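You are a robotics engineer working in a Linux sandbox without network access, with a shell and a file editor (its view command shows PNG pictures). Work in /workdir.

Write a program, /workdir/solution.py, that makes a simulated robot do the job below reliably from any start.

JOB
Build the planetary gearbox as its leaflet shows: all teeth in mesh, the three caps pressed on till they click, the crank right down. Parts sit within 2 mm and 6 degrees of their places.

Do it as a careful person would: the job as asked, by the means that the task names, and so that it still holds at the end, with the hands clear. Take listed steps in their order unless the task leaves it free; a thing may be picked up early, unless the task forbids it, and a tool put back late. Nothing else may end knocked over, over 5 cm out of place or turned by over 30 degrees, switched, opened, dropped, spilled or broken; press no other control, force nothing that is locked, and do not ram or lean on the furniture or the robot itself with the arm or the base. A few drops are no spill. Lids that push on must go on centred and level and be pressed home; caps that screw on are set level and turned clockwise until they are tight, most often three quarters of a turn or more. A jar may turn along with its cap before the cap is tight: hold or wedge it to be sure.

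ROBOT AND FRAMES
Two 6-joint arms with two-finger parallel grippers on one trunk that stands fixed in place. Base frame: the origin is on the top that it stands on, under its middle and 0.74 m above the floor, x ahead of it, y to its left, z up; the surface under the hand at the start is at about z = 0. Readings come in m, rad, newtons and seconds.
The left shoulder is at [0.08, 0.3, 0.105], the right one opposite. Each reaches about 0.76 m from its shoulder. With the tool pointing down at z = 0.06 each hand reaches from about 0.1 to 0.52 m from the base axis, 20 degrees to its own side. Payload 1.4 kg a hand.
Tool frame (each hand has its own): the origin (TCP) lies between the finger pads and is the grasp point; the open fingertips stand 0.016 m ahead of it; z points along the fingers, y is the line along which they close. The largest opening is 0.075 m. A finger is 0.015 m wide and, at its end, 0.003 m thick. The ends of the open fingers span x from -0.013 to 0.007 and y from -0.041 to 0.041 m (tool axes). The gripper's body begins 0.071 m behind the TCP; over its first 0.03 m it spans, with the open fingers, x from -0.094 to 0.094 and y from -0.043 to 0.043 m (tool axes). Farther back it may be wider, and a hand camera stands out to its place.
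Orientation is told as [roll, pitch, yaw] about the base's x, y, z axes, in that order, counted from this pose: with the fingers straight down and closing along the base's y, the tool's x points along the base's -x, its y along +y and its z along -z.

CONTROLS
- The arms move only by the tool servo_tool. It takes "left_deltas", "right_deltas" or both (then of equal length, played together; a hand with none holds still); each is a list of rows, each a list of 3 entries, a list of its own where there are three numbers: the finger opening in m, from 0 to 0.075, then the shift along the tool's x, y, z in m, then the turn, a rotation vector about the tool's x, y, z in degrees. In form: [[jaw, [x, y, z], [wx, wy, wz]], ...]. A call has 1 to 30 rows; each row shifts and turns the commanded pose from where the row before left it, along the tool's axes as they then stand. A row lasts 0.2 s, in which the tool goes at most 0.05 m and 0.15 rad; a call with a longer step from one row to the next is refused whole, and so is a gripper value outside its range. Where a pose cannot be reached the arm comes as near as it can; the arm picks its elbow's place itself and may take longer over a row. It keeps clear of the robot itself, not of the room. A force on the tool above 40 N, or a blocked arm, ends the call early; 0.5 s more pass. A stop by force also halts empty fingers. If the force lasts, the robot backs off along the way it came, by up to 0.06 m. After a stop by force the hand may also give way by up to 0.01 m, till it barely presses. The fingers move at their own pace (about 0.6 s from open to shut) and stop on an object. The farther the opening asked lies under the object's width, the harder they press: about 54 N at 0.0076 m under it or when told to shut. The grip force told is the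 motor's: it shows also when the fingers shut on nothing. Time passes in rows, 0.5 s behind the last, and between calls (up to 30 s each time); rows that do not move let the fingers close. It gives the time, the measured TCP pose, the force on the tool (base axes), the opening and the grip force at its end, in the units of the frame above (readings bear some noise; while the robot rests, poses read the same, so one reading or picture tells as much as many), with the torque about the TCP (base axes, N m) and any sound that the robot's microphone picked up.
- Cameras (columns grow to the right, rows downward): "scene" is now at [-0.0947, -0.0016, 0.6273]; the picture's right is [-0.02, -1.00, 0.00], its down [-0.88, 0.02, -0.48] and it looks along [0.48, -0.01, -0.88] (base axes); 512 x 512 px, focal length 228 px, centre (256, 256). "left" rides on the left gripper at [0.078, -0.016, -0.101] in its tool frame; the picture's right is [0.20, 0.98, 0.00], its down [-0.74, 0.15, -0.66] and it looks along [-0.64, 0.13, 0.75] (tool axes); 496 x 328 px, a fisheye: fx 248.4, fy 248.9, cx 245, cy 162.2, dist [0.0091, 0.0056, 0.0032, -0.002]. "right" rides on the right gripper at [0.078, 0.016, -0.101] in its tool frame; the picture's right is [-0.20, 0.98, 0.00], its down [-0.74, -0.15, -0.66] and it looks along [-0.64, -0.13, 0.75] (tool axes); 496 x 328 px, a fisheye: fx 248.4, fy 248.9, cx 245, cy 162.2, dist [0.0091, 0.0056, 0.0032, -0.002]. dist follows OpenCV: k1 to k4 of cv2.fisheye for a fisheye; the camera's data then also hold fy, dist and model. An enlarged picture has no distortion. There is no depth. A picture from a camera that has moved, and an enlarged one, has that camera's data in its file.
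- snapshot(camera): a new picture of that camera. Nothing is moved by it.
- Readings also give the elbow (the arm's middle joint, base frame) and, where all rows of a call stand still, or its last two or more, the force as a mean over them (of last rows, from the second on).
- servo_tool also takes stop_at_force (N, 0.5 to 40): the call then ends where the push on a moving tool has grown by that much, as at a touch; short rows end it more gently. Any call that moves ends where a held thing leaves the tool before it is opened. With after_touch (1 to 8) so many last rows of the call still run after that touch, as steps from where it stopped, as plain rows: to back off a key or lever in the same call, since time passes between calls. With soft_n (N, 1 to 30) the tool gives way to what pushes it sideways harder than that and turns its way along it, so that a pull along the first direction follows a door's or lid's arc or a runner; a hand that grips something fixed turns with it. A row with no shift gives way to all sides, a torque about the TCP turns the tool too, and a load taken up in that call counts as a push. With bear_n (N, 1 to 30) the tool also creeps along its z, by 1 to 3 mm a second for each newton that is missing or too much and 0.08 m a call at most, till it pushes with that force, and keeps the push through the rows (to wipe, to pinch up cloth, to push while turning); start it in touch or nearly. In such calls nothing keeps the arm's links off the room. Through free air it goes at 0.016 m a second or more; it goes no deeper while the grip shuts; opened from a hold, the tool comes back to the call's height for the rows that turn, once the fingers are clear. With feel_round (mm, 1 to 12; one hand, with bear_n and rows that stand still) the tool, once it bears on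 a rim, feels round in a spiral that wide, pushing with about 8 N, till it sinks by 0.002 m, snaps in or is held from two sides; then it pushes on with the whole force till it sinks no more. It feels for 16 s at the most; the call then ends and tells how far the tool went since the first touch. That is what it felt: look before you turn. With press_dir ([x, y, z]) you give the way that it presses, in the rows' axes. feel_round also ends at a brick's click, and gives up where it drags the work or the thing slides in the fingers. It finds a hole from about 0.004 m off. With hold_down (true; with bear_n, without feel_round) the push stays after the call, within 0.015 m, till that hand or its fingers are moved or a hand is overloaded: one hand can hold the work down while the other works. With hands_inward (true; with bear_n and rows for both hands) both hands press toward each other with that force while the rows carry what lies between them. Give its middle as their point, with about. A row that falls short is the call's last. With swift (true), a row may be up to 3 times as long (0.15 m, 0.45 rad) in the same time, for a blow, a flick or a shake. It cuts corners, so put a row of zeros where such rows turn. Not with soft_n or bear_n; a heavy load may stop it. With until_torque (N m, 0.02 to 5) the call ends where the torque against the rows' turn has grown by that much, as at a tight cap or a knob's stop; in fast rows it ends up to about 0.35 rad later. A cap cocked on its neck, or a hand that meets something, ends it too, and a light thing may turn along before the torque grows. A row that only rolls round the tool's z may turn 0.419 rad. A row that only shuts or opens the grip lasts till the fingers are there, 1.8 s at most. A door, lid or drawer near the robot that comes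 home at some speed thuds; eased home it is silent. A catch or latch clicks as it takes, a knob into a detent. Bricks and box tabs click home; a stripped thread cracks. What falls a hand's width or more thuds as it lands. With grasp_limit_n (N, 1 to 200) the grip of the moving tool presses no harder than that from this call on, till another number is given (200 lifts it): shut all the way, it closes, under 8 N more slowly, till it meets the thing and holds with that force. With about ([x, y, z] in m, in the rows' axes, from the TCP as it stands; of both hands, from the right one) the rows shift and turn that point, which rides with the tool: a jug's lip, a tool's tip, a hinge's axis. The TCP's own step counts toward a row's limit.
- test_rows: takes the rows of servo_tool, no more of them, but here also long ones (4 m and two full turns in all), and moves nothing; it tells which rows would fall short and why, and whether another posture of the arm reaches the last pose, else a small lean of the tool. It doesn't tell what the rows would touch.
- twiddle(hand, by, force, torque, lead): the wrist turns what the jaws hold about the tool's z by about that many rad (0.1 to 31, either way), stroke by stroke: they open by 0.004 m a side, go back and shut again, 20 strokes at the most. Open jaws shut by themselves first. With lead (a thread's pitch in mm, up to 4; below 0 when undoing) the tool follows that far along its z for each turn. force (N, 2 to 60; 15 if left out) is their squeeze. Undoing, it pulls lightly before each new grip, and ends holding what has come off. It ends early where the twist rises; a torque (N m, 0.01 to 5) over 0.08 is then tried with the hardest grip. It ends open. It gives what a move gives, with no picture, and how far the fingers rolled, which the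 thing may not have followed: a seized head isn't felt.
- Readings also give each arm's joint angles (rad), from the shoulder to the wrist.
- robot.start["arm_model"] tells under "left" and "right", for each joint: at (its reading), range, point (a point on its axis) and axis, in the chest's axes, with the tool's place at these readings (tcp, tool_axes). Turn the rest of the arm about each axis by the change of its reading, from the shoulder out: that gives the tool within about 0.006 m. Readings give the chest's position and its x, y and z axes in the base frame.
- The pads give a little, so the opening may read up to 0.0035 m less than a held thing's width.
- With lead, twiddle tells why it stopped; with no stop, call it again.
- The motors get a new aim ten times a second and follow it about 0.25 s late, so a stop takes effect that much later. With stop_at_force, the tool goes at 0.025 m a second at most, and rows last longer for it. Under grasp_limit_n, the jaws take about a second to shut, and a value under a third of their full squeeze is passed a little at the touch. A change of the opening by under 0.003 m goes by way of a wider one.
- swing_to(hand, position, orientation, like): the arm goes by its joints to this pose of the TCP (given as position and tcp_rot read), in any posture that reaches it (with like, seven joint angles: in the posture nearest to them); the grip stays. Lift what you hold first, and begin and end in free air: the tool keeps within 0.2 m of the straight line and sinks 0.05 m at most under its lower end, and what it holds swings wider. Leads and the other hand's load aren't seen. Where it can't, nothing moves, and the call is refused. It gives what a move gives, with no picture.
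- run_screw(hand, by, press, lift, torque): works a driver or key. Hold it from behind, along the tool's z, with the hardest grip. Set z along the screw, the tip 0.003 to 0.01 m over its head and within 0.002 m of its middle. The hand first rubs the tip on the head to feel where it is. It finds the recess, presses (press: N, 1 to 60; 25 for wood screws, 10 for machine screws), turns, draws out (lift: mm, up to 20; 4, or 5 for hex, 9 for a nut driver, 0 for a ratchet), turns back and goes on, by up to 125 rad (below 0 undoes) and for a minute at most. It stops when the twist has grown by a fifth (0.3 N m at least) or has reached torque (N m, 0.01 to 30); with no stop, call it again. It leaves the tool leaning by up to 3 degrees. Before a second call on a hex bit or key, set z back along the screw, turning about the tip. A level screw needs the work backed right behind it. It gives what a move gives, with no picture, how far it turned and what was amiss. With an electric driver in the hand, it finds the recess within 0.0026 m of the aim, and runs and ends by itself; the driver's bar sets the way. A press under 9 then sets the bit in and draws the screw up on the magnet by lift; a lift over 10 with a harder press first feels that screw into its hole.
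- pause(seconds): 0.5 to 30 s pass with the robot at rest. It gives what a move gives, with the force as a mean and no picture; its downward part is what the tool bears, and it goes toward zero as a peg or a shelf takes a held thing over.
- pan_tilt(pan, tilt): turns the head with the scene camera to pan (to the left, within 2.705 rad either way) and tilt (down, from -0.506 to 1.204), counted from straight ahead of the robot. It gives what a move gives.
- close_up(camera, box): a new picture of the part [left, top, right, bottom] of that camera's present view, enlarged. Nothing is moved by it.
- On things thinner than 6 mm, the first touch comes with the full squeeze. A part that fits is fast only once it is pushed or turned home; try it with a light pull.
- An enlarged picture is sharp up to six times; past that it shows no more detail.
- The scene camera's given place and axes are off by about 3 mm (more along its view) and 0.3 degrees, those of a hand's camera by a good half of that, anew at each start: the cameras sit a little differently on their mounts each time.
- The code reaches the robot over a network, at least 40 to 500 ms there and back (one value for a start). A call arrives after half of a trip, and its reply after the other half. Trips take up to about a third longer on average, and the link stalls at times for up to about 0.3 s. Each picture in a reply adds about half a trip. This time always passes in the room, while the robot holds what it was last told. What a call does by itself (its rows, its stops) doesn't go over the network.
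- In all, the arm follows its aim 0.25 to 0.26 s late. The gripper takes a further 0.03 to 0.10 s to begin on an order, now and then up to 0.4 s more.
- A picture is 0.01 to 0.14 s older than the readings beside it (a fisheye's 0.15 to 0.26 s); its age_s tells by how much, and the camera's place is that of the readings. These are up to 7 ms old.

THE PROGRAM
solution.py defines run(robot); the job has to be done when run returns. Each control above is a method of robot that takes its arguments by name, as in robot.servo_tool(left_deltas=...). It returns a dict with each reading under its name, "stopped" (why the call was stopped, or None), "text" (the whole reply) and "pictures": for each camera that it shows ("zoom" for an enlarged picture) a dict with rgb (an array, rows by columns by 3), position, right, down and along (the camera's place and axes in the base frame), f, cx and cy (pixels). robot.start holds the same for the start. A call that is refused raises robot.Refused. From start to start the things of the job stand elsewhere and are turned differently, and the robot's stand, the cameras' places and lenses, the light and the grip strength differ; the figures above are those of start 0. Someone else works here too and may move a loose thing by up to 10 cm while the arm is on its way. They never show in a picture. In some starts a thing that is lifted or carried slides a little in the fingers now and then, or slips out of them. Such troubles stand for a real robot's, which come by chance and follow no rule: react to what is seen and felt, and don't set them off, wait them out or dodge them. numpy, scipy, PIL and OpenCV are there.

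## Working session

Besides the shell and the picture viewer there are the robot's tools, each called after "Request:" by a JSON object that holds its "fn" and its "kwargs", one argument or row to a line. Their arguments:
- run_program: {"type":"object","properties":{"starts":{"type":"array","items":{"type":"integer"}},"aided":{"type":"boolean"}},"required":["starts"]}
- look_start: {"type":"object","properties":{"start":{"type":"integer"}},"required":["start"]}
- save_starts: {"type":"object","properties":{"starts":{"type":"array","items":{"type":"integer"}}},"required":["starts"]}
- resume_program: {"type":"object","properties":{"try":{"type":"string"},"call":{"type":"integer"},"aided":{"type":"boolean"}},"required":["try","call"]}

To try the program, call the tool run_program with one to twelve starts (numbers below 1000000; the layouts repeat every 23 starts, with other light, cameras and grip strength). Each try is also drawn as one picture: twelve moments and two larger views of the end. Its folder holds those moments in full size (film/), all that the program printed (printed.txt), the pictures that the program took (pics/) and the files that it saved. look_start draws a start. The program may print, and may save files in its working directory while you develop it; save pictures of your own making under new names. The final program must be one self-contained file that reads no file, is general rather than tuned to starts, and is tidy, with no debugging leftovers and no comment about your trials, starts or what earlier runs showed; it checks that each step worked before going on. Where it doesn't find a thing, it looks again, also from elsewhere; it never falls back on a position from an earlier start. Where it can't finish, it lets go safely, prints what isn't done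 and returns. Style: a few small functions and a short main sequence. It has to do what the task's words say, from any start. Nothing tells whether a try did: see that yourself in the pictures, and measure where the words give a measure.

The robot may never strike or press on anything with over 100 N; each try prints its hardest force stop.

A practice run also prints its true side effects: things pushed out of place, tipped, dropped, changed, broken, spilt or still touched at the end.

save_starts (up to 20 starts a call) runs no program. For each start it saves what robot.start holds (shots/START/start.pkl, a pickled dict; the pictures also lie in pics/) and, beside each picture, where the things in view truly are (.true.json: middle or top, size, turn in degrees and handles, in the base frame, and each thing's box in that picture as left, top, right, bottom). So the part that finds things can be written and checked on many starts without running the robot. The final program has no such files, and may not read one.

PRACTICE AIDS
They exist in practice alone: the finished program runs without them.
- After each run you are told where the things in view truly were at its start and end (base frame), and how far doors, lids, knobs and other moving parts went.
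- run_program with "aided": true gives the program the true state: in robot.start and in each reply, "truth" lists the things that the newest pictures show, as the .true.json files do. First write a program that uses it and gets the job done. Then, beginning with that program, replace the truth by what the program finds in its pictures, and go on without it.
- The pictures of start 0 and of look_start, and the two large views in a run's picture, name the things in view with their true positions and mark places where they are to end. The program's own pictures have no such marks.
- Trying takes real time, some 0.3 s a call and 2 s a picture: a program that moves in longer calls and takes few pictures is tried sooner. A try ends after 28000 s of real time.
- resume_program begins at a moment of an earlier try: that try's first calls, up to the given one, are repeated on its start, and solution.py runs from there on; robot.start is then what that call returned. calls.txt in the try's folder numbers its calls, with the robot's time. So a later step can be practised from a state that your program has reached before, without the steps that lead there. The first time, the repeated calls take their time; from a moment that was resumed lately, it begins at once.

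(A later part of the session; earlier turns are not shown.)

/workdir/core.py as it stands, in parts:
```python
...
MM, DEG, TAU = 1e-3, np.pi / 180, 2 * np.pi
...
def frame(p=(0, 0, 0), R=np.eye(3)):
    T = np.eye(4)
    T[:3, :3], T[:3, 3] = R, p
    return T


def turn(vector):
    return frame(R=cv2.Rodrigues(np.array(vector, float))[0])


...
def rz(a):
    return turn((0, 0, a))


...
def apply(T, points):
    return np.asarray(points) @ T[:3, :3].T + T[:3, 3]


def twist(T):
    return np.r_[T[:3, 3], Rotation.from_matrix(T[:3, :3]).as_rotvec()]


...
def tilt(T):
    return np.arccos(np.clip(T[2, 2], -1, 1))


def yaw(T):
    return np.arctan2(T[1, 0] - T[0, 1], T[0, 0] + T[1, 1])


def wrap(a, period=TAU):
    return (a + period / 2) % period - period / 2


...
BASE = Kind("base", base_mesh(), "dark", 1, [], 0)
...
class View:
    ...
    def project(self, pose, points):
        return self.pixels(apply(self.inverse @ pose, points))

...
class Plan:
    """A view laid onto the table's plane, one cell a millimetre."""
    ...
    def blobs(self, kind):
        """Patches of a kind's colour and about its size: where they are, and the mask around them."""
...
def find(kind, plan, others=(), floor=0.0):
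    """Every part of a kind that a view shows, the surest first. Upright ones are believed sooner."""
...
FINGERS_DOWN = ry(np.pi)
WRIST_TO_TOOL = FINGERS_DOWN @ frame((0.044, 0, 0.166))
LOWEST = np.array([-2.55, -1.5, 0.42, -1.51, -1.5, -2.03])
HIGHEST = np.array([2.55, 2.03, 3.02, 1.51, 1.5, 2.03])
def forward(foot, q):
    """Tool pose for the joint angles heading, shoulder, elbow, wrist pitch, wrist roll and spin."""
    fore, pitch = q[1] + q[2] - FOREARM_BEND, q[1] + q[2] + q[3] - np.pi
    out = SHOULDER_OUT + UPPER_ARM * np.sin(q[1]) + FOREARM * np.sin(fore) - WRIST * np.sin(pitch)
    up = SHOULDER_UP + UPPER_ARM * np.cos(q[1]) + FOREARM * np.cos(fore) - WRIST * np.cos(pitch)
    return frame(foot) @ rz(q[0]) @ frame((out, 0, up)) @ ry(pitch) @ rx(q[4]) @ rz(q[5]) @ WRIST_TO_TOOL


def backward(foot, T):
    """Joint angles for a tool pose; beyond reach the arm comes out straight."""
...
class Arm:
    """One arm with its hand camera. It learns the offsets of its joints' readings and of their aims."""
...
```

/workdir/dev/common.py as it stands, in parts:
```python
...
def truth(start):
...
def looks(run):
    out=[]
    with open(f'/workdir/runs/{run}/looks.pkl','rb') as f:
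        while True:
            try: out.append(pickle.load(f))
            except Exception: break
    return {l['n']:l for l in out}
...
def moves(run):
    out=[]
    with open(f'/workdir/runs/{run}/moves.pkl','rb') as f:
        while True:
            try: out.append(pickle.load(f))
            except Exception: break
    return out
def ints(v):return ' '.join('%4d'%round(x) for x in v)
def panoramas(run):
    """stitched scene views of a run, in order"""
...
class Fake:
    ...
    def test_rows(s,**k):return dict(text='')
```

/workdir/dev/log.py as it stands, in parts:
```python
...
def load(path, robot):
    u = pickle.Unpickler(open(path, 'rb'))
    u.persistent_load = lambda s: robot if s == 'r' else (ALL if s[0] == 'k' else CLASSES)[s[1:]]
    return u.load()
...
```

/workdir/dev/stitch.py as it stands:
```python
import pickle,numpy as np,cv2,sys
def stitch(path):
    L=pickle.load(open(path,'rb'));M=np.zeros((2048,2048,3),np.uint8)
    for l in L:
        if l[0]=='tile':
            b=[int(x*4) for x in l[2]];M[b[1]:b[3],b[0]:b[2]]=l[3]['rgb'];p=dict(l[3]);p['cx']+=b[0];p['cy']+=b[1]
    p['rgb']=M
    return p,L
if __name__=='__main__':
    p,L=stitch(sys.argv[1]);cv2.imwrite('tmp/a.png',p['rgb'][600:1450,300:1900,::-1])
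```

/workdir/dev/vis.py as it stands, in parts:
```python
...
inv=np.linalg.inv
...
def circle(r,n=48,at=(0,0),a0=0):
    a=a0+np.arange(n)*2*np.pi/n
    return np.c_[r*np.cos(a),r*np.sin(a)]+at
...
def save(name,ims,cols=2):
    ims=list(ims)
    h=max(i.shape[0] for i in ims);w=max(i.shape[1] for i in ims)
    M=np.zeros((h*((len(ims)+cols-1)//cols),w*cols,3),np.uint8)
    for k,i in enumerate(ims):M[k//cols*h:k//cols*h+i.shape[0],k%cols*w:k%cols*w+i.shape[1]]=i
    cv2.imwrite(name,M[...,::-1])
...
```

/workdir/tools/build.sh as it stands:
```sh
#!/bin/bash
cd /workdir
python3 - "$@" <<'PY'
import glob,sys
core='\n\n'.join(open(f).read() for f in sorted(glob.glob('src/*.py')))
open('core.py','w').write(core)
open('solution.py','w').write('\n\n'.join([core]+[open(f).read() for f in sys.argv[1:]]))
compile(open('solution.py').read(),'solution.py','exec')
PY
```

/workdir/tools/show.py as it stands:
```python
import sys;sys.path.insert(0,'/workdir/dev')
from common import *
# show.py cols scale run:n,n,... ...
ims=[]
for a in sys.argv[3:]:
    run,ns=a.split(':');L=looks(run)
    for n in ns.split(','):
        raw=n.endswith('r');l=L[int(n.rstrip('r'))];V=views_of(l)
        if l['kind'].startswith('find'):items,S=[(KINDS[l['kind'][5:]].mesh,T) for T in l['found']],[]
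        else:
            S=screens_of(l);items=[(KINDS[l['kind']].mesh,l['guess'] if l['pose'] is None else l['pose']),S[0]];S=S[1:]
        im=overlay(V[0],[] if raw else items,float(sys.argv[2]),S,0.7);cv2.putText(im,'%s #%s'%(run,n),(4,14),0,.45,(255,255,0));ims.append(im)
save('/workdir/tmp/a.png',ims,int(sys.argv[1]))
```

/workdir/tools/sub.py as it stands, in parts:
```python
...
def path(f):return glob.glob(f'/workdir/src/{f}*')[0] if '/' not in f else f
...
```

```bash
cd /workdir && cat > dev/t9.py <<'EOF'
from common import *
ims=[]
for run in sys.argv[1:]:
    P=panoramas(run)
    print(run,len(P))
    b0=find(BASE,Plan(P[0]))[0].pose
    for k in sorted({1,len(P)//2,len(P)-1}):
        plan=Plan(P[k]);t=time.time();f=find(BASE,plan)
        print('  ',k,[(ints(x.pose[:3,3]*1e3),round(x.score,2)) for x in f],'first',ints(b0[:3,3]*1e3),len(plan.blobs(BASE)))
    uv=P[k].project(b0,[[0,0,0]])[0].astype(int)
    ims.append(P[k].rgb[max(0,uv[1]-250):uv[1]+250,max(0,uv[0]-250):uv[0]+250].astype(np.uint8))
save('/workdir/tmp/a.png',ims,3)
EOF
cd dev && python t9.py 021_start0 021_start10 021_start7 021_start9 021_start11 021_start2; cd ..; grep -h "survey\|TROUBLE\|^[0-9]" runs/021_start0/dev.txt | cut -c1-220 | tail -32
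```

```text
021_start0 16
   1 [] first  238  -57   -4 9
   8 [] first  238  -57   -4 7
   15 [] first  238  -57   -4 9
021_start10 17
   1 [(' 229   46    0', np.float64(0.92))] first  229   46    0 9
   8 [] first  229   46    0 8
   16 [] first  229   46    0 9
021_start7 12
   1 [(' 269 -246   -3', np.float64(0.89))] first  268 -246   -2 8
   6 [] first  268 -246   -2 8
   11 [] first  268 -246   -2 8
021_start9 10
   1 [] first  143 -126    3 8
   5 [(' 144 -124    3', np.float64(0.76))] first  143 -126    3 9
   9 [] first  143 -126    3 8
021_start11 14
   1 [] first  261 -195   -3 9
   7 [] first  261 -195   -3 8
   13 [(' 263 -203   -3', np.float64(0.6))] first  261 -195   -3 7
021_start2 2
   1 [(' 262 -274    0', np.float64(0.78))] first  262 -274    1 8
0 bearing call 2 t0 cpu1
  survey call 13 ['base 238 -58 t0', 'bear 290 -240 t0', 'ring 419 130 t0', 'plan 94 148 t0', 'plan 221 168 t0', 'plan 203 77 t0', 'sun  237 -229 t27', 'carr 414 -250 t0', 'cap 355 -17 t0', 'cap 408 6 t0', 'cap 469 29 t0
1 ring gear call 58 t90 cpu12
2 planet gear call 144 t195 cpu15
3 planet gear call 241 t314 cpu19
4 planet gear call 300 t385 cpu22
5 sun gear call 368 t458 cpu27
6 carrier call 513 t568 cpu31
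TROUBLE the carrier is gone #142 call 521 spot<go_to
6 carrier call 521 t592 cpu33
TROUBLE the base and a carrier are not both to be seen #142 call 551 survey
6 carrier call 551 t638 cpu37
TROUBLE the base and a carrier are not both to be seen #142 call 582 survey
6 carrier call 582 t688 cpu42
TROUBLE the base and a carrier are not both to be seen #142 call 613 survey
6 carrier call 613 t740 cpu47
TROUBLE the base and a carrier are not both to be seen #142 call 644 survey
6 carrier call 644 t791 cpu52
TROUBLE the base and a carrier are not both to be seen #142 call 675 survey
```

View /workdir/tmp/a.png

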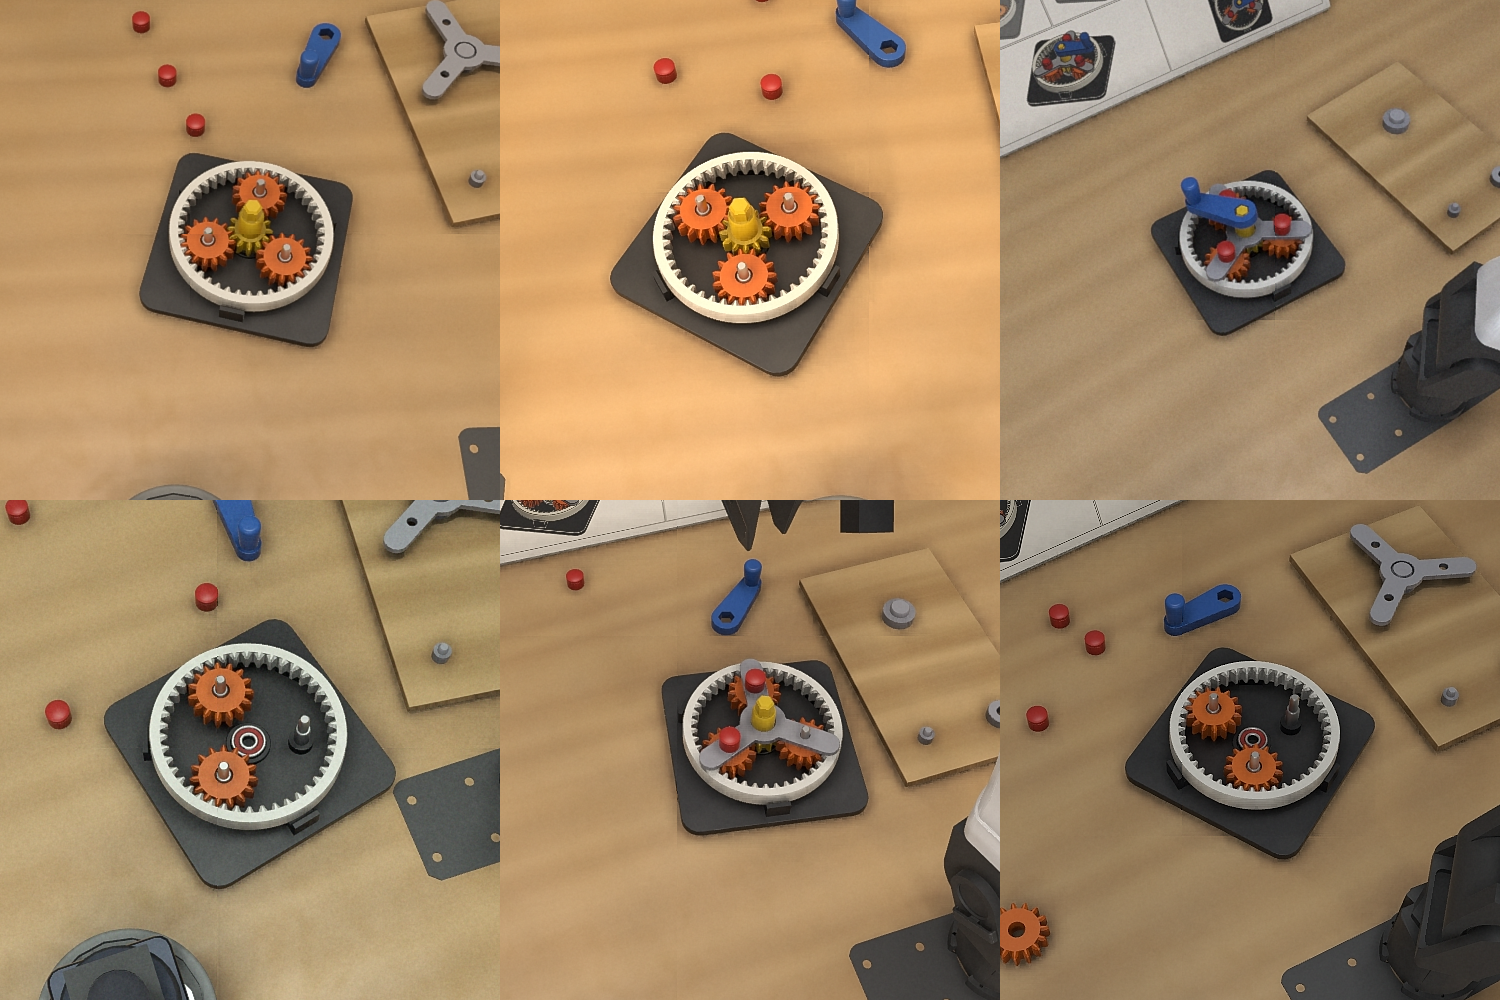

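```bash
cd /workdir && grep -n "" runs/021_start10/dev.txt | sed -n '14,32p' | cut -c1-200; grep -n -B12 -A3 "#163" runs/021_start10/dev.txt | cut -c1-200 | head -40; python tools/show.py 3 1.0 021_start10:27,28,162,163 021_start0:141,142
```

```text
14:1 ring gear call 70 t106 cpu13
15:   find #20 ring gear []
16:   find #21 ring gear ['343.3 234.4 -5.6 t6 s0.79']
17:   find #22 ring gear ['367.1 238.5 8.6 t0 s0.82']
18:   find #23 ring gear ['376.0 236.4 0.0 t1 s0.79']
19:  take left 376.9 236.4 0.2 tilt 0 lean 0 off 0.1 -0.9 0.3 -5.7 -0.3 -0.2 bias -0.0 0.7 -4.3 2.0 -0.1 -0.6
20:   reach #24 [0.0 0.2 -15.2 | -0.1 0.2 0.1] F 0.3 -0.3 0.1 g23.0 s 0.70 0.79
21:   reach #25 [0.2 0.5 -0.3 | -0.2 0.2 0.2] F 0.1 0.5 0.1 g23.0 s 0.66 0.79
22:TROUBLE the base is not where it was #28 call 103 track<track<see_base<see_both<bring<deliver
23:1 ring gear call 103 t164 cpu17
24:  survey call 115 ['base 230 46 t0', 'plan 164 198 t0', 'plan 229 291 t0', 'plan 364 343 t0', 'sun  253 -348 t109', 'carr 343 -205 t0', 'cap 367 26 t0', 'cap 389 106 t0', 'cap 464 29 t0', 'cran 411
25:   aim #33 [0.2 0.7 10.9 | 0.0 0.3 0.1] F 0.8 -0.3 0.1 g10.2 s 0.67 0.66
26:   aim #35 [-0.2 0.5 3.8 | -0.0 0.2 -0.3] F 0.1 -0.1 0.5 g10.2 s 0.66 0.65
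27:   aim #37 [-0.0 1.2 3.7 | 0.1 0.2 -0.4] F -1.0 0.5 -0.9 g10.2 s 0.65 0.63
28:   dip #39 [-0.9 0.3 -3.6 | -0.9 1.1 -0.5] F -1.1 0.8 -0.5 g10.2 s 0.65 0.68
29:   lower #41 [0.1 0.4 -0.0 | -0.4 0.4 -0.1] F 1.1 -2.0 1.5 g10.2 s 0.64 0.65
30:   sits #43 [0.3 0.6 -0.5 | -0.1 0.2 -0.2] F 0.1 0.2 -0.9 g75.0 s 0.65 0.66
31:2 planet gear call 152 t234 cpu25
32:   find #44 planet gear ['190.2 197.6 -2.7 t0 s0.74']
98-   reach #142 [-0.9 0.1 0.1 | 0.1 -0.0 0.2] F -0.4 0.8 -0.2 g30.1 s 0.56 0.70
99-   aim #147 [1.2 1.5 8.6 | 0.3 0.2 -0.1] F 0.1 -0.2 -0.4 g16.5 s 0.61 0.56
100-   aim #149 [0.3 -0.5 5.7 | 0.1 0.1 -0.2] F 1.0 -1.7 0.8 g16.5 s 0.60 0.63
101-   aim #151 [1.6 -0.9 5.6 | 0.1 -0.2 -0.2] F -0.7 0.2 -0.6 g16.5 s 0.60 0.64
102-   dip #153 [-1.0 0.2 -3.0 | 1.2 1.5 -0.3] F -0.8 -0.4 0.0 g16.5 s 0.57 0.58
103-   lower #155 [-0.1 0.9 0.5 | -0.3 0.3 0.3] F 0.5 -1.0 2.3 g16.5 s 0.59 0.62
104-   sits #157 [-0.2 0.8 0.6 | 0.0 0.3 0.1] F 0.1 0.4 -1.2 g74.6 s 0.62 0.65
105-6 carrier call 558 t768 cpu93
106-   find #158 carrier ['339.7 -204.2 18.0 t0 s1.06']
107-  take right 339.7 -204.2 18.0 tilt 0 lean 10 off 0.5 1.2 -0.8 1.9 -1.3 -0.3 bias 1.6 2.5 -2.1 -0.8 -0.2 0.3
108-   reach #159 [-1.5 -0.5 -10.0 | -0.1 0.1 -0.2] F 0.2 0.0 1.0 g30.1 s 0.95 0.65
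109-   reach #160 [0.9 -0.4 -0.7 | -0.0 0.1 -0.1] F -0.4 -0.2 0.6 g30.1 s 0.93 0.65
110:TROUBLE the base is not where it was #163 call 580 track<track<see_base<see_both<bring<deliver
111-6 carrier call 580 t815 cpu96
112:TROUBLE the base and a carrier are not both to be seen #163 call 616 survey
113-6 carrier call 616 t866 cpu101
114:TROUBLE the base and a carrier are not both to be seen #163 call 654 survey
115-6 carrier call 654 t924 cpu106
116:TROUBLE the base and a carrier are not both to be seen #163 call 691 survey
117-6 carrier call 691 t980 cpu112
118:TROUBLE the base and a carrier are not both to be seen #163 call 728 survey
119-6 carrier call 728 t1037 cpu117
120:TROUBLE the base and a carrier are not both to be seen #163 call 765 survey
121-END call 778 cpu122
```

View /workdir/tmp/a.png

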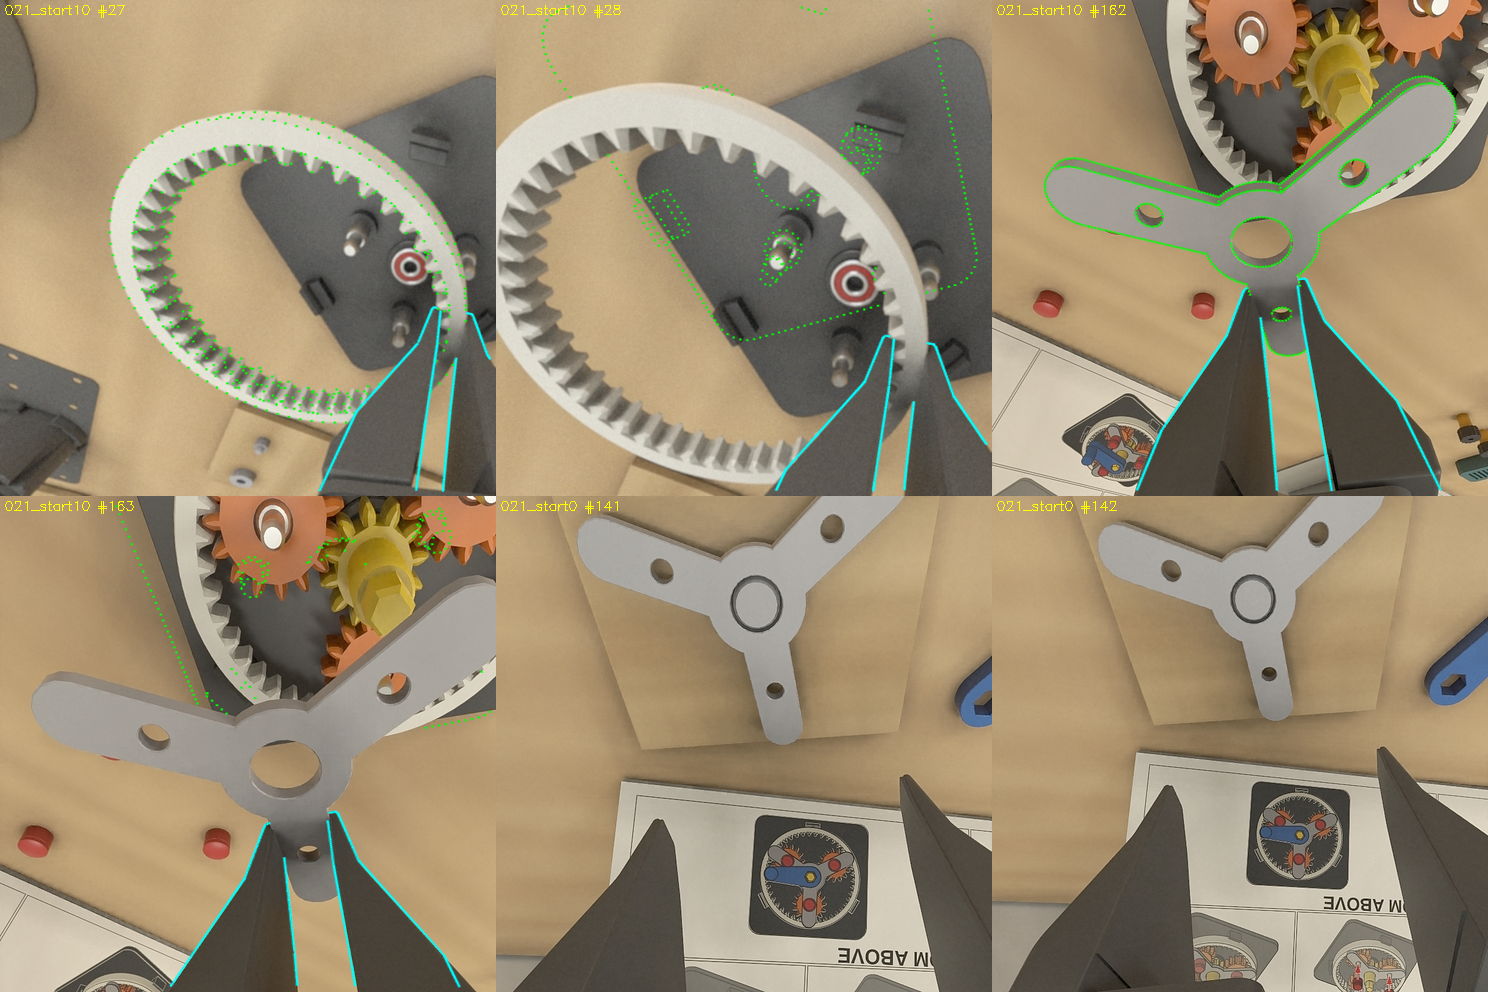

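```bash
cd /workdir && cat > dev/t10.py <<'EOF'
from common import *
import os
for d in sorted(glob.glob('/workdir/runs/021_*')):
    run=os.path.basename(d);L=looks(run);st=int(run.split('start')[1])
    tb=[T for k,T,_ in truth(st) if k=='base'][0]
    prev=None;out=[]
    for n,l in L.items():
        if l['kind']=='base':
            key=(l['step'],l['side'])
            if key!=prev or l['pose'] is None:
                p=l['guess'] if l['pose'] is None else l['pose']
                out.append('%s%s%s(%d,%d,%d)'%(l['step'],l['side'][0],'!'*(l['pose'] is None),*np.round((p[:2,3]-tb[:2,3])*1e3),round(wrap(yaw(p)-yaw(tb),TAU/4)/DEG)))
            prev=key
    print(st,' '.join(out))
EOF
cd dev && python t10.py
```

```text
0 0r(-8,19,0) 1l(-4,-6,-2) 2l(-3,-1,-2) 3l(-4,-2,-1) 4l(-3,-1,-2) 5l(-3,1,-2)
1 0r(-5,3,0) 1l(7,16,-6) 2l(12,5,-5) 3l(15,3,-3) 4l(17,1,-2) 5l(19,0,-2) 6r(-3,2,0) 7r(-3,1,0) 8r(-5,-1,-1)
10 0r(-13,6,-2) 1l!(-23,19,-2) 2l(25,4,-1) 3l(27,2,-2) 4l(25,2,-2) 5l(27,3,-2) 6r!(2,10,0)
11 0r(-2,0,1) 1r(3,-1,1) 2r(1,-2,1) 3r(4,0,1) 4r(4,1,1) 5r(4,3,1) 6r(3,2,1) 7r(4,-1,1) 8r(5,3,1)
2 0r(-1,-1,1) 1r(2,0,1) 2r(1,-1,1) 3r(3,1,1) 4r(3,-1,1) 5r(7,3,1) 6r(6,3,1) 7r(6,1,1) 8r(5,2,1) 9r(9,-8,1) 10r(7,3,2)
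29 0r(-2,-3,2) 1r(9,-3,2) 2r(8,-2,2) 3r(11,-1,1) 4r(8,-2,1) 5r(6,1,2) 6r(7,0,2) 7r(8,0,2) 8r(11,2,2) 9r(14,-9,2) 10r(16,2,2)
3 0r(-1,2,1) 1r(-8,-2,2) 2r(-11,-13,3) 3r(-10,-10,3) 4r(-12,-11,3) 5r(-9,-9,3) 6r(-10,-9,3) 7r(-9,-9,3) 8r(-11,-9,2) 9r(-9,-18,1) 10r(-8,-11,1)
4 0r(0,2,-1) 1r(-8,0,-2) 2r(-13,2,-1) 3r(-10,2,-1) 4r(-9,0,0) 5r(-7,2,-1) 6r(-11,3,0) 7r(-9,2,0) 8r(-13,2,-1) 9r(-7,-9,-1) 10r(-5,5,0)
5 0r(-2,6,1) 1l(-7,-3,3) 2l(-3,-5,2) 3l(-4,-3,2) 4l(-6,-3,2) 5l(-4,0,2) 6r(-3,5,1) 7l(-4,4,1) 8l(-12,-6,2) 9l(-6,-2,2) 10l(-6,-2,2)
7 0r(-3,4,1) 1r(-2,-3,1) 2r(-3,0,0) 3r(-3,0,0) 4r(-3,-2,0) 5r(-2,1,0) 6r(-4,1,0) 7r(-3,1,0) 8r(-4,0,0) 9r(-1,-8,-2) 10r(0,2,-2)
8 0r(-3,5,1) 1r(-4,-3,1) 2r(-2,-1,1) 3r(-4,-2,1) 4r(-3,-2,1) 5r(-2,0,1) 6r(-3,1,1) 7r(-3,0,1) 8r(-4,-2,0) 9r(0,4,0) 10r(-5,3,0)
9 0r(7,-14,5) 1l(8,5,-1) 2l(11,-1,-1) 3l(15,-3,-1)
```

```bash
cd /workdir && cat > dev/t11.py <<'EOF'
from common import *
np.set_printoptions(precision=3)
for run in sys.argv[1:]:
    M=moves(run);c=0
    for i,(call,step,side,aim,q,bias,r) in enumerate(M):
        if 'out of reach' in r['text'] or r.get('stopped'):
            c+=1
            if c>3:continue
            foot=np.array([.06,.3 if side=='left' else -.3,0])
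            prev=[m for m in M[:i] if m[2]==side][-1]
            o='right' if side=='left' else 'left'
            print(run,call,step,side,'\n  prev q',prev[4],'p',forward(foot,prev[4])[:3,3],'\n  aim',aim,'p',forward(foot,aim)[:3,3],'\n  q',q,'p',forward(foot,q)[:3,3],'other',r[o+'_position'],r[o+'_joint angles'])
            print('  ',[l for l in r['text'].split('\n') if 'reach' in l or 'stop' in l])
    print(run,c)
EOF
cd dev && python t11.py 021_start1 021_start7; tail -22 ../runs/021_start1/dev.txt | cut -c1-250
```

```text
021_start1 850 9 left 
  prev q [ 0.909  0.396  1.258  1.443  0.    -0.007] p [0.267 0.567 0.146] 
  aim [-0.316  0.194  1.731  0.797 -0.098 -0.144] p [0.418 0.173 0.099] 
  q [-0.253 -0.597  2.36   0.96  -0.108 -0.155] p [0.233 0.244 0.099] other [-0.1673, -0.5512, 0.146] [-2.306, 0.403, 0.0, 1.248, 1.449, 1.569, -0.01]
   ["left hand out of reach, approached as far as the arm can: row 23 (row 23: the arm would meet the robot's body; short by 0.006 m and 0.035 rad)"]
021_start1 851 9 left 
  prev q [-0.253 -0.597  2.36   0.96  -0.108 -0.155] p [0.233 0.244 0.099] 
  aim [ 0.904  0.41   1.242  1.455 -0.002 -0.006] p [0.27  0.566 0.146] 
  q [-0.253 -0.597  2.36   0.96  -0.108 -0.155] p [0.233 0.244 0.099] other [-0.1674, -0.5512, 0.1461] [-2.306, 0.403, 0.0, 1.248, 1.449, 1.569, -0.01]
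   ["left hand out of reach, approached as far as the arm can: row 1 (row 1: the arm would meet the robot's body; short by 0.005 m and 0.0 rad)"]
021_start1 852 9 left 
  prev q [-0.253 -0.597  2.36   0.96  -0.108 -0.155] p [0.233 0.244 0.099] 
  aim [ 0.904  0.41   1.242  1.455 -0.002 -0.006] p [0.27  0.566 0.146] 
  q [-0.255 -0.597  2.361  0.96  -0.108 -0.155] p [0.232 0.244 0.098] other [-0.1674, -0.5512, 0.1461] [-2.306, 0.403, 0.0, 1.248, 1.449, 1.569, -0.01]
   ["left hand out of reach, approached as far as the arm can: row 1 (row 1: the arm would meet the robot's body; short by 0.004 m and 0.0 rad)"]
021_start1 7
021_start7 41 0 right 
  prev q [-0.787 -0.18   2.063  1.239  0.016  0.04 ] p [ 0.191 -0.43   0.106] 
  aim [ 0.226 -0.038  1.938  1.227 -0.011 -0.197] p [ 0.275 -0.244  0.106] 
  q [-0.23  -0.108  2.009  1.23   0.011 -0.094] p [ 0.258 -0.34   0.104] other [0.2699, 0.566, 0.1482] [-0.901, 0.396, 0.0, 1.248, 1.447, 1.576, -0.002]
   ['stopped in row 10 (right hand): the held thing left the tool; the commanded pose is now the measured one']
021_start7 804 10 right 
  prev q [ 0.162 -0.515  2.447  0.74   0.272  0.471] p [ 0.267 -0.241  0.073] 
  aim [ 0.163 -0.495  2.476  0.78   0.255  0.447] p [ 0.249 -0.245  0.058] 
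  q [ 0.164 -0.515  2.449  0.745  0.272  0.464] p [ 0.265 -0.24   0.072] other [0.2702, 0.5659, 0.148] [-0.901, 0.396, 0.0, 1.248, 1.447, 1.574, -0.002]
   ["right hand out of reach, approached as far as the arm can: row 11 (row 11: the arm would meet the robot's body; short by 0.004 m and 0.017 rad)"]
021_start7 806 10 right 
  prev q [ 0.159 -0.499  2.459  0.773  0.272  0.461] p [ 0.255 -0.243  0.064] 
  aim [ 0.159 -0.52   2.405  0.829  0.272  0.461] p [ 0.257 -0.242  0.082] 
  q [ 0.159 -0.499  2.459  0.773  0.272  0.461] p [ 0.255 -0.243  0.064] other [0.2702, 0.5659, 0.148] [-0.901, 0.396, 0.0, 1.248, 1.447, 1.574, -0.002]
   ["right hand out of reach, approached as far as the arm can: row 1 (row 1: the arm would meet the robot's body; short by 0.008 m and 0.035 rad)"]
021_start7 3
   reach #176 [-0.4 -0.5 -0.4 | -0.1 -0.1 0.1] F -1.2 -0.7 -0.5 g27.7 s 0.61 0.70
   aim #181 [0.4 -0.5 8.7 | 0.0 0.1 -0.2] F 0.7 2.5 0.4 g14.7 s 0.81 0.84
   aim #183 [0.3 0.9 5.4 | 0.4 -0.1 -0.1] F -0.2 -0.2 1.1 g14.7 s 0.83 0.81
   dip #185 [0.2 -0.2 -5.8 | -1.4 -0.1 -0.2] F -1.0 -2.7 -0.6 g14.7 s 0.78 0.84
   lower #187 [0.2 0.4 1.0 | -0.3 -0.1 0.0] F 1.0 1.7 2.6 g14.7 s 0.76 0.77
   call 756 t897 {'heard': 'snap'}
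   bear #187 [0.0 0.0 0.0 | 0.0 0.0 0.0] F -1.0 -0.6 16.0 g14.7 s 0.76 0.77
   sits #189 [0.0 -0.1 -0.1 | 0.1 0.1 0.1] F -0.2 0.0 -0.6 g74.8 s 0.87 0.83
9 cap call 763 t904 cpu59
   find #190 cap ['438.2 164.1 -0.7 t1 s1.07']
TROUBLE the left arm stopped: out of reach #190 call 850 play<follow<sweep<travel<approach<go_to
9 cap call 850 t963 cpu62
TROUBLE the left arm stopped: out of reach #190 call 851 play<follow<sweep<travel<park<survey
9 cap call 851 t964 cpu62
TROUBLE the left arm stopped: out of reach #190 call 852 play<follow<sweep<travel<park<survey
9 cap call 852 t965 cpu62
TROUBLE the left arm stopped: out of reach #190 call 853 play<follow<sweep<travel<park<survey
9 cap call 853 t966 cpu62
TROUBLE the left arm stopped: out of reach #190 call 854 play<follow<sweep<travel<park<survey
9 cap call 854 t968 cpu62
TROUBLE the left arm stopped: out of reach #190 call 855 play<follow<sweep<travel<park<survey
END call 856 cpu62
```

```bash
cd /workdir && cat dev/reach.py | head -60; grep -l "fall short" -r runs/*/ 2>/dev/null | head; for r in runs/015_start9 runs/016_start9; do ls $r; done
```

```text
import re
def run(robot):
    arm=Arm(robot,'right');T0=forward(arm.foot,arm.q);out=open('dev.txt','w');shown=0
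    for h in (0,0.8,1.45):
      for z in (0.025,0.1):
        for lean in (0,0.35):
          row=[]
          for spin in (-1.9,-1.57,-1.2,-.8,-.4,0,.4,.8,1.2,1.57,1.9):
            Ts=[T0]+[frame(arm.foot)@rz(h)@frame((r,0,z))@rz(spin)@ry(lean)@FINGERS_DOWN for r in np.arange(0.23,0.035,-0.01)]
            rows=[[0.04,s[:3].tolist(),(s[3:]/DEG).tolist()] for s in [twist(inv(a)@b) for a,b in zip(Ts,Ts[1:])]]
            r=robot.test_rows(right_deltas=rows)
            if shown<1:print({k:v for k,v in r.items() if k!='truth'});shown+=1
            print(h,z,lean,spin,r['text'].replace('\n',' '),file=out,flush=True)
runs/003_start0/printed.txt
runs/015_start9/dev.txt
runs/015_start9/printed.txt
runs/016_start6/solution.py
runs/016_start9/solution.py
runs/017_start6/solution.py
runs/017_start9/solution.py
runs/018_start6/solution.py
runs/018_start9/solution.py
runs/019_start6/solution.py
calls.txt
dev.txt
film
film.png
pics
printed.txt
solution.py
calls.txt
ckpt_2.pkl
dev.txt
film
film.png
looks.pkl
moves.pkl
pics
printed.txt
solution.py
```

```bash
cd /workdir && cut -c1-900 runs/015_start9/printed.txt | head -5; sed -n '2p;50p;100p' runs/015_start9/dev.txt | cut -c1-700; cat runs/015_start9/calls.txt | sed -n '1,3p;130,132p'; python - <<'EOF'
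import pickle
s=pickle.load(open('shots/0/start.pkl','rb'))
import pprint;pprint.pprint(s['arm_model']['right'],width=200,compact=True)
EOF
```

```text
{'stopped': None, 'text': "right hand would fall short: row 11, 12, 13, 14, 15, 16, 17, 18, 19, 20 (row 11: the arm would meet the robot's body; short by 0.011 m and 0.0 rad; no clear posture reaches the last pose from here)", 'right hand would fall short': "row 11, 12, 13, 14, 15, 16, 17, 18, 19, 20 (row 11: the arm would meet the robot's body; short by 0.011 m and 0.0 rad; no clear posture reaches the last pose from here)", 'pictures': {}}
0 0.025 0 -1.57 right hand would fall short: row 12, 13, 14, 15, 16, 17, 18, 19, 20 (row 12: the arm would meet the robot's body; short by 0.011 m and 0.0 rad; no clear posture reaches the last pose from here)
0.8 0.025 0 0 right hand would fall short: row 9, 10, 11, 12, 13, 14, 15, 16, 17, 18, 19, 20 (row 9: the arm would meet the robot's body; short by 0.013 m and 0.0 rad; no clear posture reaches the last pose from here)
1.45 0.025 0.35 -1.9 right hand would fall short: row 8, 9, 10, 11, 12, 13, 14, 15, 16, 17, 18, 19, 20 (row 8: the arm would meet the robot's body; short by 0.012 m and 0.0 rad; no clear posture reaches the last pose from here)
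1 0.2 s test_rows
2 0.4 s test_rows
3 0.6 s test_rows
130 23.0 s test_rows
131 23.1 s test_rows
132 23.3 s test_rows
{'at': [0.00925, 0.44401, 0.0, 1.28823, 1.41965, 1.56312, 0.01082],
 'axis': [[0.0, 0.0, 1.0], [-0.0092, 1.0, 0.0], [0.0, 0.0, 0.0], [-0.0092, 1.0, 0.0], [-0.0092, 1.0, 0.0], [-0.9999, -0.0092, 0.0102], [-0.0103, 0.0077, -0.9999]],
 'point': [[0.06, -0.3, -0.0409], [0.08, -0.2998, 0.0], [0.08, -0.2998, 0.0], [0.1934, -0.2987, 0.2384], [0.4448, -0.2964, 0.2583], [0.4836, -0.2961, 0.1839], [0.4437, -0.2962, 0.149]],
 'range': [[-2.58309, 3.01942], [-1.53589, 2.05949], [0.0, 0.0], [0.03491, 3.05433], [-1.53589, 1.53589], [0.03491, 3.10669], [-2.05949, 2.05949]],
 'slides': [False, False, False, False, False, False, False],
 'tcp': [0.3984, -0.2951, 0.0185],
 'tool_axes': [[-0.9999, 0.0017, 0.0103], [0.0017, 1.0, 0.0076], [-0.0103, 0.0077, -0.9999]]}
```

```bash
cd /workdir && cat > dev/reach2.py <<'EOF'
import re, pickle
def run(robot):
    rng=np.random.default_rng(int(abs(robot.start['left_position'][0])*1e6)+int(abs(robot.start['right_position'][2])*1e5))
    data=[]
    for side in ('right','left'):
        arm=Arm(robot,side);T0=forward(arm.foot,arm.q)
        n=0
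        while n<450:
            h=-arm.sign*(rng.uniform(0.7,2.3) if rng.random()<0.65 else rng.uniform(-1.5,1))
            w=np.r_[h,rng.uniform(0.05,0.36) if abs(h)>0.9 else rng.uniform(0.03,0.15),rng.uniform(0.012,0.13),rng.normal(0,0.25),rng.normal(0,0.3),0,rng.uniform(-2,2)]
            w0=w.copy()
            if rng.random()<0.6:w0[0]=np.clip(h,-.6,.6);w0[1]=rng.uniform(0.18,0.33)+0.2*max(0,-w[4])
            else:w0[1]=rng.uniform(.17,.2) if abs(h)>0.9 else 0.3
            P=lambda w:frame(arm.foot)@rz(w[0])@frame((w[1],0,w[2]))@turn(w[3:6])@rz(w[6])@FINGERS_DOWN
            Ts=[P(x) for x in np.linspace(w0,w,27)]
            qs=np.array([backward(arm.foot,T) for T in Ts]);ok=((qs>LOWEST)&(qs<HIGHEST)).all(1)
            if not ok[:10].all():continue
            Ts=Ts[:len(Ts) if ok.all() else np.argmin(ok)]
            wa=w0.copy();wa[0]=np.clip(wa[0],-.6,.6);wb=(wa+w0)/2
            al=[T0,P(wa),P(wb)]+Ts;jaw=float(rng.choice([0.02,0.055,0.075]))
            rows=[[jaw,s[:3].tolist(),(s[3:]/DEG).tolist()] for s in [twist(inv(a)@b) for a,b in zip(al,al[1:])]]
            try:r=robot.test_rows(**{side+'_deltas':rows})
            except robot.Refused:continue
            data.append((side,jaw,np.array(al[1:]),r['text']));n+=1
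    pickle.dump(data,open('reach.pkl','wb'))
EOF
tools/build.sh dev/reach2.py
```

```text
(no output)
```

Request:
{"fn": "run_program", "kwargs": {
  "starts": [9,1,7],
  "aided": true
}}

```text
start 9: the program ran to its end; ended at 164 s after 900 calls; force stops 0; side effects: none; picture: runs/022_start9/film.png
truly, at the start (base frame, m): gearbox base middle [0.146, -0.124, 0.023], turned -78.0 degrees; red-sealed bearing middle [0.166, -0.265, 0.022], turned -97.0 degrees; ring gear middle [0.33, 0.091, 0.007], turned -106.0 degrees; planet gear middle [0.19, 0.052, 0.007], turned -108.0 degrees; planet gear middle [0.21, 0.131, 0.007], turned -161.0 degrees; planet gear middle [0.022, 0.099, 0.007], turned 67.0 degrees; sun gear middle [0.24, -0.425, 0.027], turned -116.0 degrees; three-armed carrier middle [0.294, -0.312, 0.022], turned -89.0 degrees; crank middle [0.319, -0.176, 0.017], turned 177.0 degrees; post cap middle [0.262, -0.133, 0.007], turned -103.0 degrees; post cap middle [0.208, -0.013, 0.007], turned -103.0 degrees; post cap middle [0.375, -0.028, 0.007], turned -112.0 degrees; thumb nut middle [0.28, 0.275, 0.015], turned -90.0 degrees; thumb nut middle [0.28, 0.335, 0.015], turned -90.0 degrees; gearbox parts board middle [0.24, -0.308, 0.012], turned -97.0 degrees; slatted cowl middle [0.31, 0.435, 0.01], turned -90.0 degrees
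truly, at the end (base frame, m): gearbox base middle [0.146, -0.124, 0.023], turned -78.0 degrees; red-sealed bearing middle [0.166, -0.265, 0.022], turned -97.0 degrees; ring gear middle [0.33, 0.091, 0.007], turned -106.0 degrees; planet gear middle [0.19, 0.052, 0.007], turned -108.0 degrees; planet gear middle [0.21, 0.131, 0.007], turned -161.0 degrees; planet gear middle [0.022, 0.099, 0.007], turned 67.0 degrees; sun gear middle [0.24, -0.425, 0.027], turned -116.0 degrees; three-armed carrier middle [0.294, -0.312, 0.022], turned -89.0 degrees; crank middle [0.319, -0.176, 0.017], turned 177.0 degrees; post cap middle [0.262, -0.133, 0.007], turned -103.0 degrees; post cap middle [0.208, -0.013, 0.007], turned -103.0 degrees; post cap middle [0.375, -0.028, 0.007], turned -112.0 degrees; thumb nut middle [0.28, 0.275, 0.015], turned -90.0 degrees; thumb nut middle [0.28, 0.335, 0.015], turned -90.0 degrees; gearbox parts board middle [0.24, -0.308, 0.012], turned -97.0 degrees; slatted cowl middle [0.31, 0.435, 0.01], turned -90.0 degrees

start 1: the program ran to its end; ended at 333 s after 900 calls; force stops 0; side effects: none; picture: runs/022_start1/film.png
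truly, at the start (base frame, m): gearbox base middle [0.163, 0.026, 0.023], turned -141.0 degrees; red-sealed bearing middle [0.241, -0.19, 0.022], turned -70.0 degrees; ring gear middle [0.389, 0.295, 0.007], turned 170.0 degrees; planet gear middle [0.306, 0.146, 0.007], turned -101.0 degrees; planet gear middle [0.135, 0.204, 0.007], turned -135.0 degrees; planet gear middle [0.25, 0.326, 0.007], turned 32.0 degrees; sun gear middle [0.153, -0.187, 0.027], turned 149.0 degrees; three-armed carrier middle [0.377, -0.176, 0.022], turned -62.0 degrees; crank middle [0.313, 0.032, 0.017], turned -44.0 degrees; post cap middle [0.442, 0.165, 0.007], turned -170.0 degrees; post cap middle [0.457, -0.016, 0.007], turned 87.0 degrees; post cap middle [0.413, -0.043, 0.007], turned -125.0 degrees; gearbox parts board middle [0.326, -0.196, 0.012], turned -70.0 degrees; thumb nut middle [0.33, 0.425, 0.015], turned -90.0 degrees; thumb nut middle [0.33, 0.485, 0.015], turned -90.0 degrees; reject tray middle [0.22, 0.435, 0.013], turned -90.0 degrees
truly, at the end (base frame, m): gearbox base middle [0.163, 0.026, 0.023], turned -141.0 degrees; red-sealed bearing middle [0.241, -0.19, 0.022], turned -70.0 degrees; ring gear middle [0.389, 0.295, 0.007], turned 170.0 degrees; planet gear middle [0.306, 0.146, 0.007], turned -101.0 degrees; planet gear middle [0.135, 0.204, 0.007], turned -135.0 degrees; planet gear middle [0.25, 0.326, 0.007], turned 32.0 degrees; sun gear middle [0.153, -0.187, 0.027], turned 149.0 degrees; three-armed carrier middle [0.377, -0.176, 0.022], turned -62.0 degrees; crank middle [0.313, 0.032, 0.017], turned -44.0 degrees; post cap middle [0.442, 0.165, 0.007], turned -170.0 degrees; post cap middle [0.457, -0.016, 0.007], turned 87.0 degrees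; post cap middle [0.413, -0.043, 0.007], turned -125.0 degrees; gearbox parts board middle [0.326, -0.196, 0.012], turned -70.0 degrees; thumb nut middle [0.33, 0.425, 0.015], turned -90.0 degrees; thumb nut middle [0.33, 0.485, 0.015], turned -90.0 degrees; reject tray middle [0.22, 0.435, 0.013], turned -90.0 degrees

start 7: the program ran to its end; ended at 51 s after 900 calls; force stops 0; side effects: none; picture: runs/022_start7/film.png
truly, at the start (base frame, m): gearbox base middle [0.266, -0.242, 0.023], turned -89.0 degrees; red-sealed bearing middle [0.191, -0.428, 0.022], turned -84.0 degrees; ring gear middle [0.385, -0.048, 0.007], turned 18.0 degrees; planet gear middle [0.152, -0.084, 0.007], turned -161.0 degrees; planet gear middle [0.127, -0.163, 0.007], turned -149.0 degrees; planet gear middle [0.257, -0.047, 0.007], turned -51.0 degrees; sun gear middle [0.257, -0.57, 0.027], turned 35.0 degrees; three-armed carrier middle [0.326, -0.448, 0.022], turned -76.0 degrees; crank middle [0.424, -0.315, 0.017], turned -43.0 degrees; post cap middle [0.445, -0.157, 0.007], turned -106.0 degrees; post cap middle [0.387, -0.236, 0.007], turned 132.0 degrees; post cap middle [0.439, -0.225, 0.007], turned 146.0 degrees; slatted cowl middle [0.36, 0.285, 0.01], turned -90.0 degrees; cooling fan middle [0.345, 0.385, 0.005], turned -90.0 degrees; printhead leaflet middle [0.559, 0.31, 0.133], turned -90.0 degrees; thumb nut middle [0.33, 0.185, 0.015], turned -90.0 degrees
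truly, at the end (base frame, m): gearbox base middle [0.266, -0.242, 0.023], turned -89.0 degrees; red-sealed bearing middle [0.191, -0.428, 0.022], turned -84.0 degrees; ring gear middle [0.385, -0.048, 0.007], turned 18.0 degrees; planet gear middle [0.152, -0.084, 0.007], turned -161.0 degrees; planet gear middle [0.127, -0.163, 0.007], turned -149.0 degrees; planet gear middle [0.257, -0.047, 0.007], turned -51.0 degrees; sun gear middle [0.257, -0.57, 0.027], turned 35.0 degrees; three-armed carrier middle [0.326, -0.448, 0.022], turned -76.0 degrees; crank middle [0.424, -0.315, 0.017], turned -43.0 degrees; post cap middle [0.445, -0.157, 0.007], turned -106.0 degrees; post cap middle [0.387, -0.236, 0.007], turned 132.0 degrees; post cap middle [0.439, -0.225, 0.007], turned 146.0 degrees; slatted cowl middle [0.36, 0.285, 0.01], turned -90.0 degrees; cooling fan middle [0.345, 0.385, 0.005], turned -90.0 degrees; printhead leaflet middle [0.559, 0.31, 0.133], turned -90.0 degrees; thumb nut middle [0.33, 0.185, 0.015], turned -90.0 degrees
```

```bash
cd /workdir && cat > dev/selfc.py <<'EOF'
from common import *
import re,collections
def load():
    B=[];F=[];why=collections.Counter()
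    for f in glob.glob('/workdir/runs/022_*/reach.pkl'):
        for side,jaw,Ts,text in pickle.load(open(f,'rb')):
            if side=='left':
                M=np.diag([1,-1,1,1.]);Ts=M@Ts@M
            m=re.search(r'\(row (\d+): ([^;]*);',text)
            if not m:F+= [(jaw,T) for T in Ts[2::3]];why['free']+=1;continue
            k=int(m[1])-1;why[m[2][:30]+('early' if k<3 else '')]+=1
            if k>=3:
                F+=[(jaw,T) for T in Ts[2:k][::-3]]
                if 'meet' in m[2]:B.append((jaw,Ts[k-1],Ts[k]))
    return B,F,why
if __name__=='__main__':
    B,F,why=load();print(why,len(B),len(F))
    foot=np.array([.06,-.3,0])
    im=np.full((800,1600,3),255,np.uint8)
    for jaw,A,T in B:
        W=T@inv(WRIST_TO_TOOL);mid=(T[:3,3]+W[:3,3])/2
        mast=norm(mid[:2])<norm(mid[:2]-foot[:2])
        c=np.zeros(3) if mast else foot
        if np.pi-tilt(T)<14*DEG:
            p=apply(inv(T),np.r_[c[:2],T[2,3]+0.1])
            z=min(1,T[2,3]/.13)
            cv2.circle(im,(int(400+800*mast+p[0]*2000),int(400+p[1]*2000)),3,(int(255*z),0,int(255*(1-z))),-1)
    for o in (400,1200):
        for r in (50,100,150):cv2.circle(im,(o,400),2*r,(0,0,0),1)
    save('/workdir/tmp/a.png',[im],1)
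EOF
cd dev && python selfc.py
```

```text
Counter({"the arm would meet the robot's": 1399, 'free': 1075, "the arm would meet the robot'searly": 225, 'joint 4 at its end (1 is at thearly': 1}) 1399 18650
```

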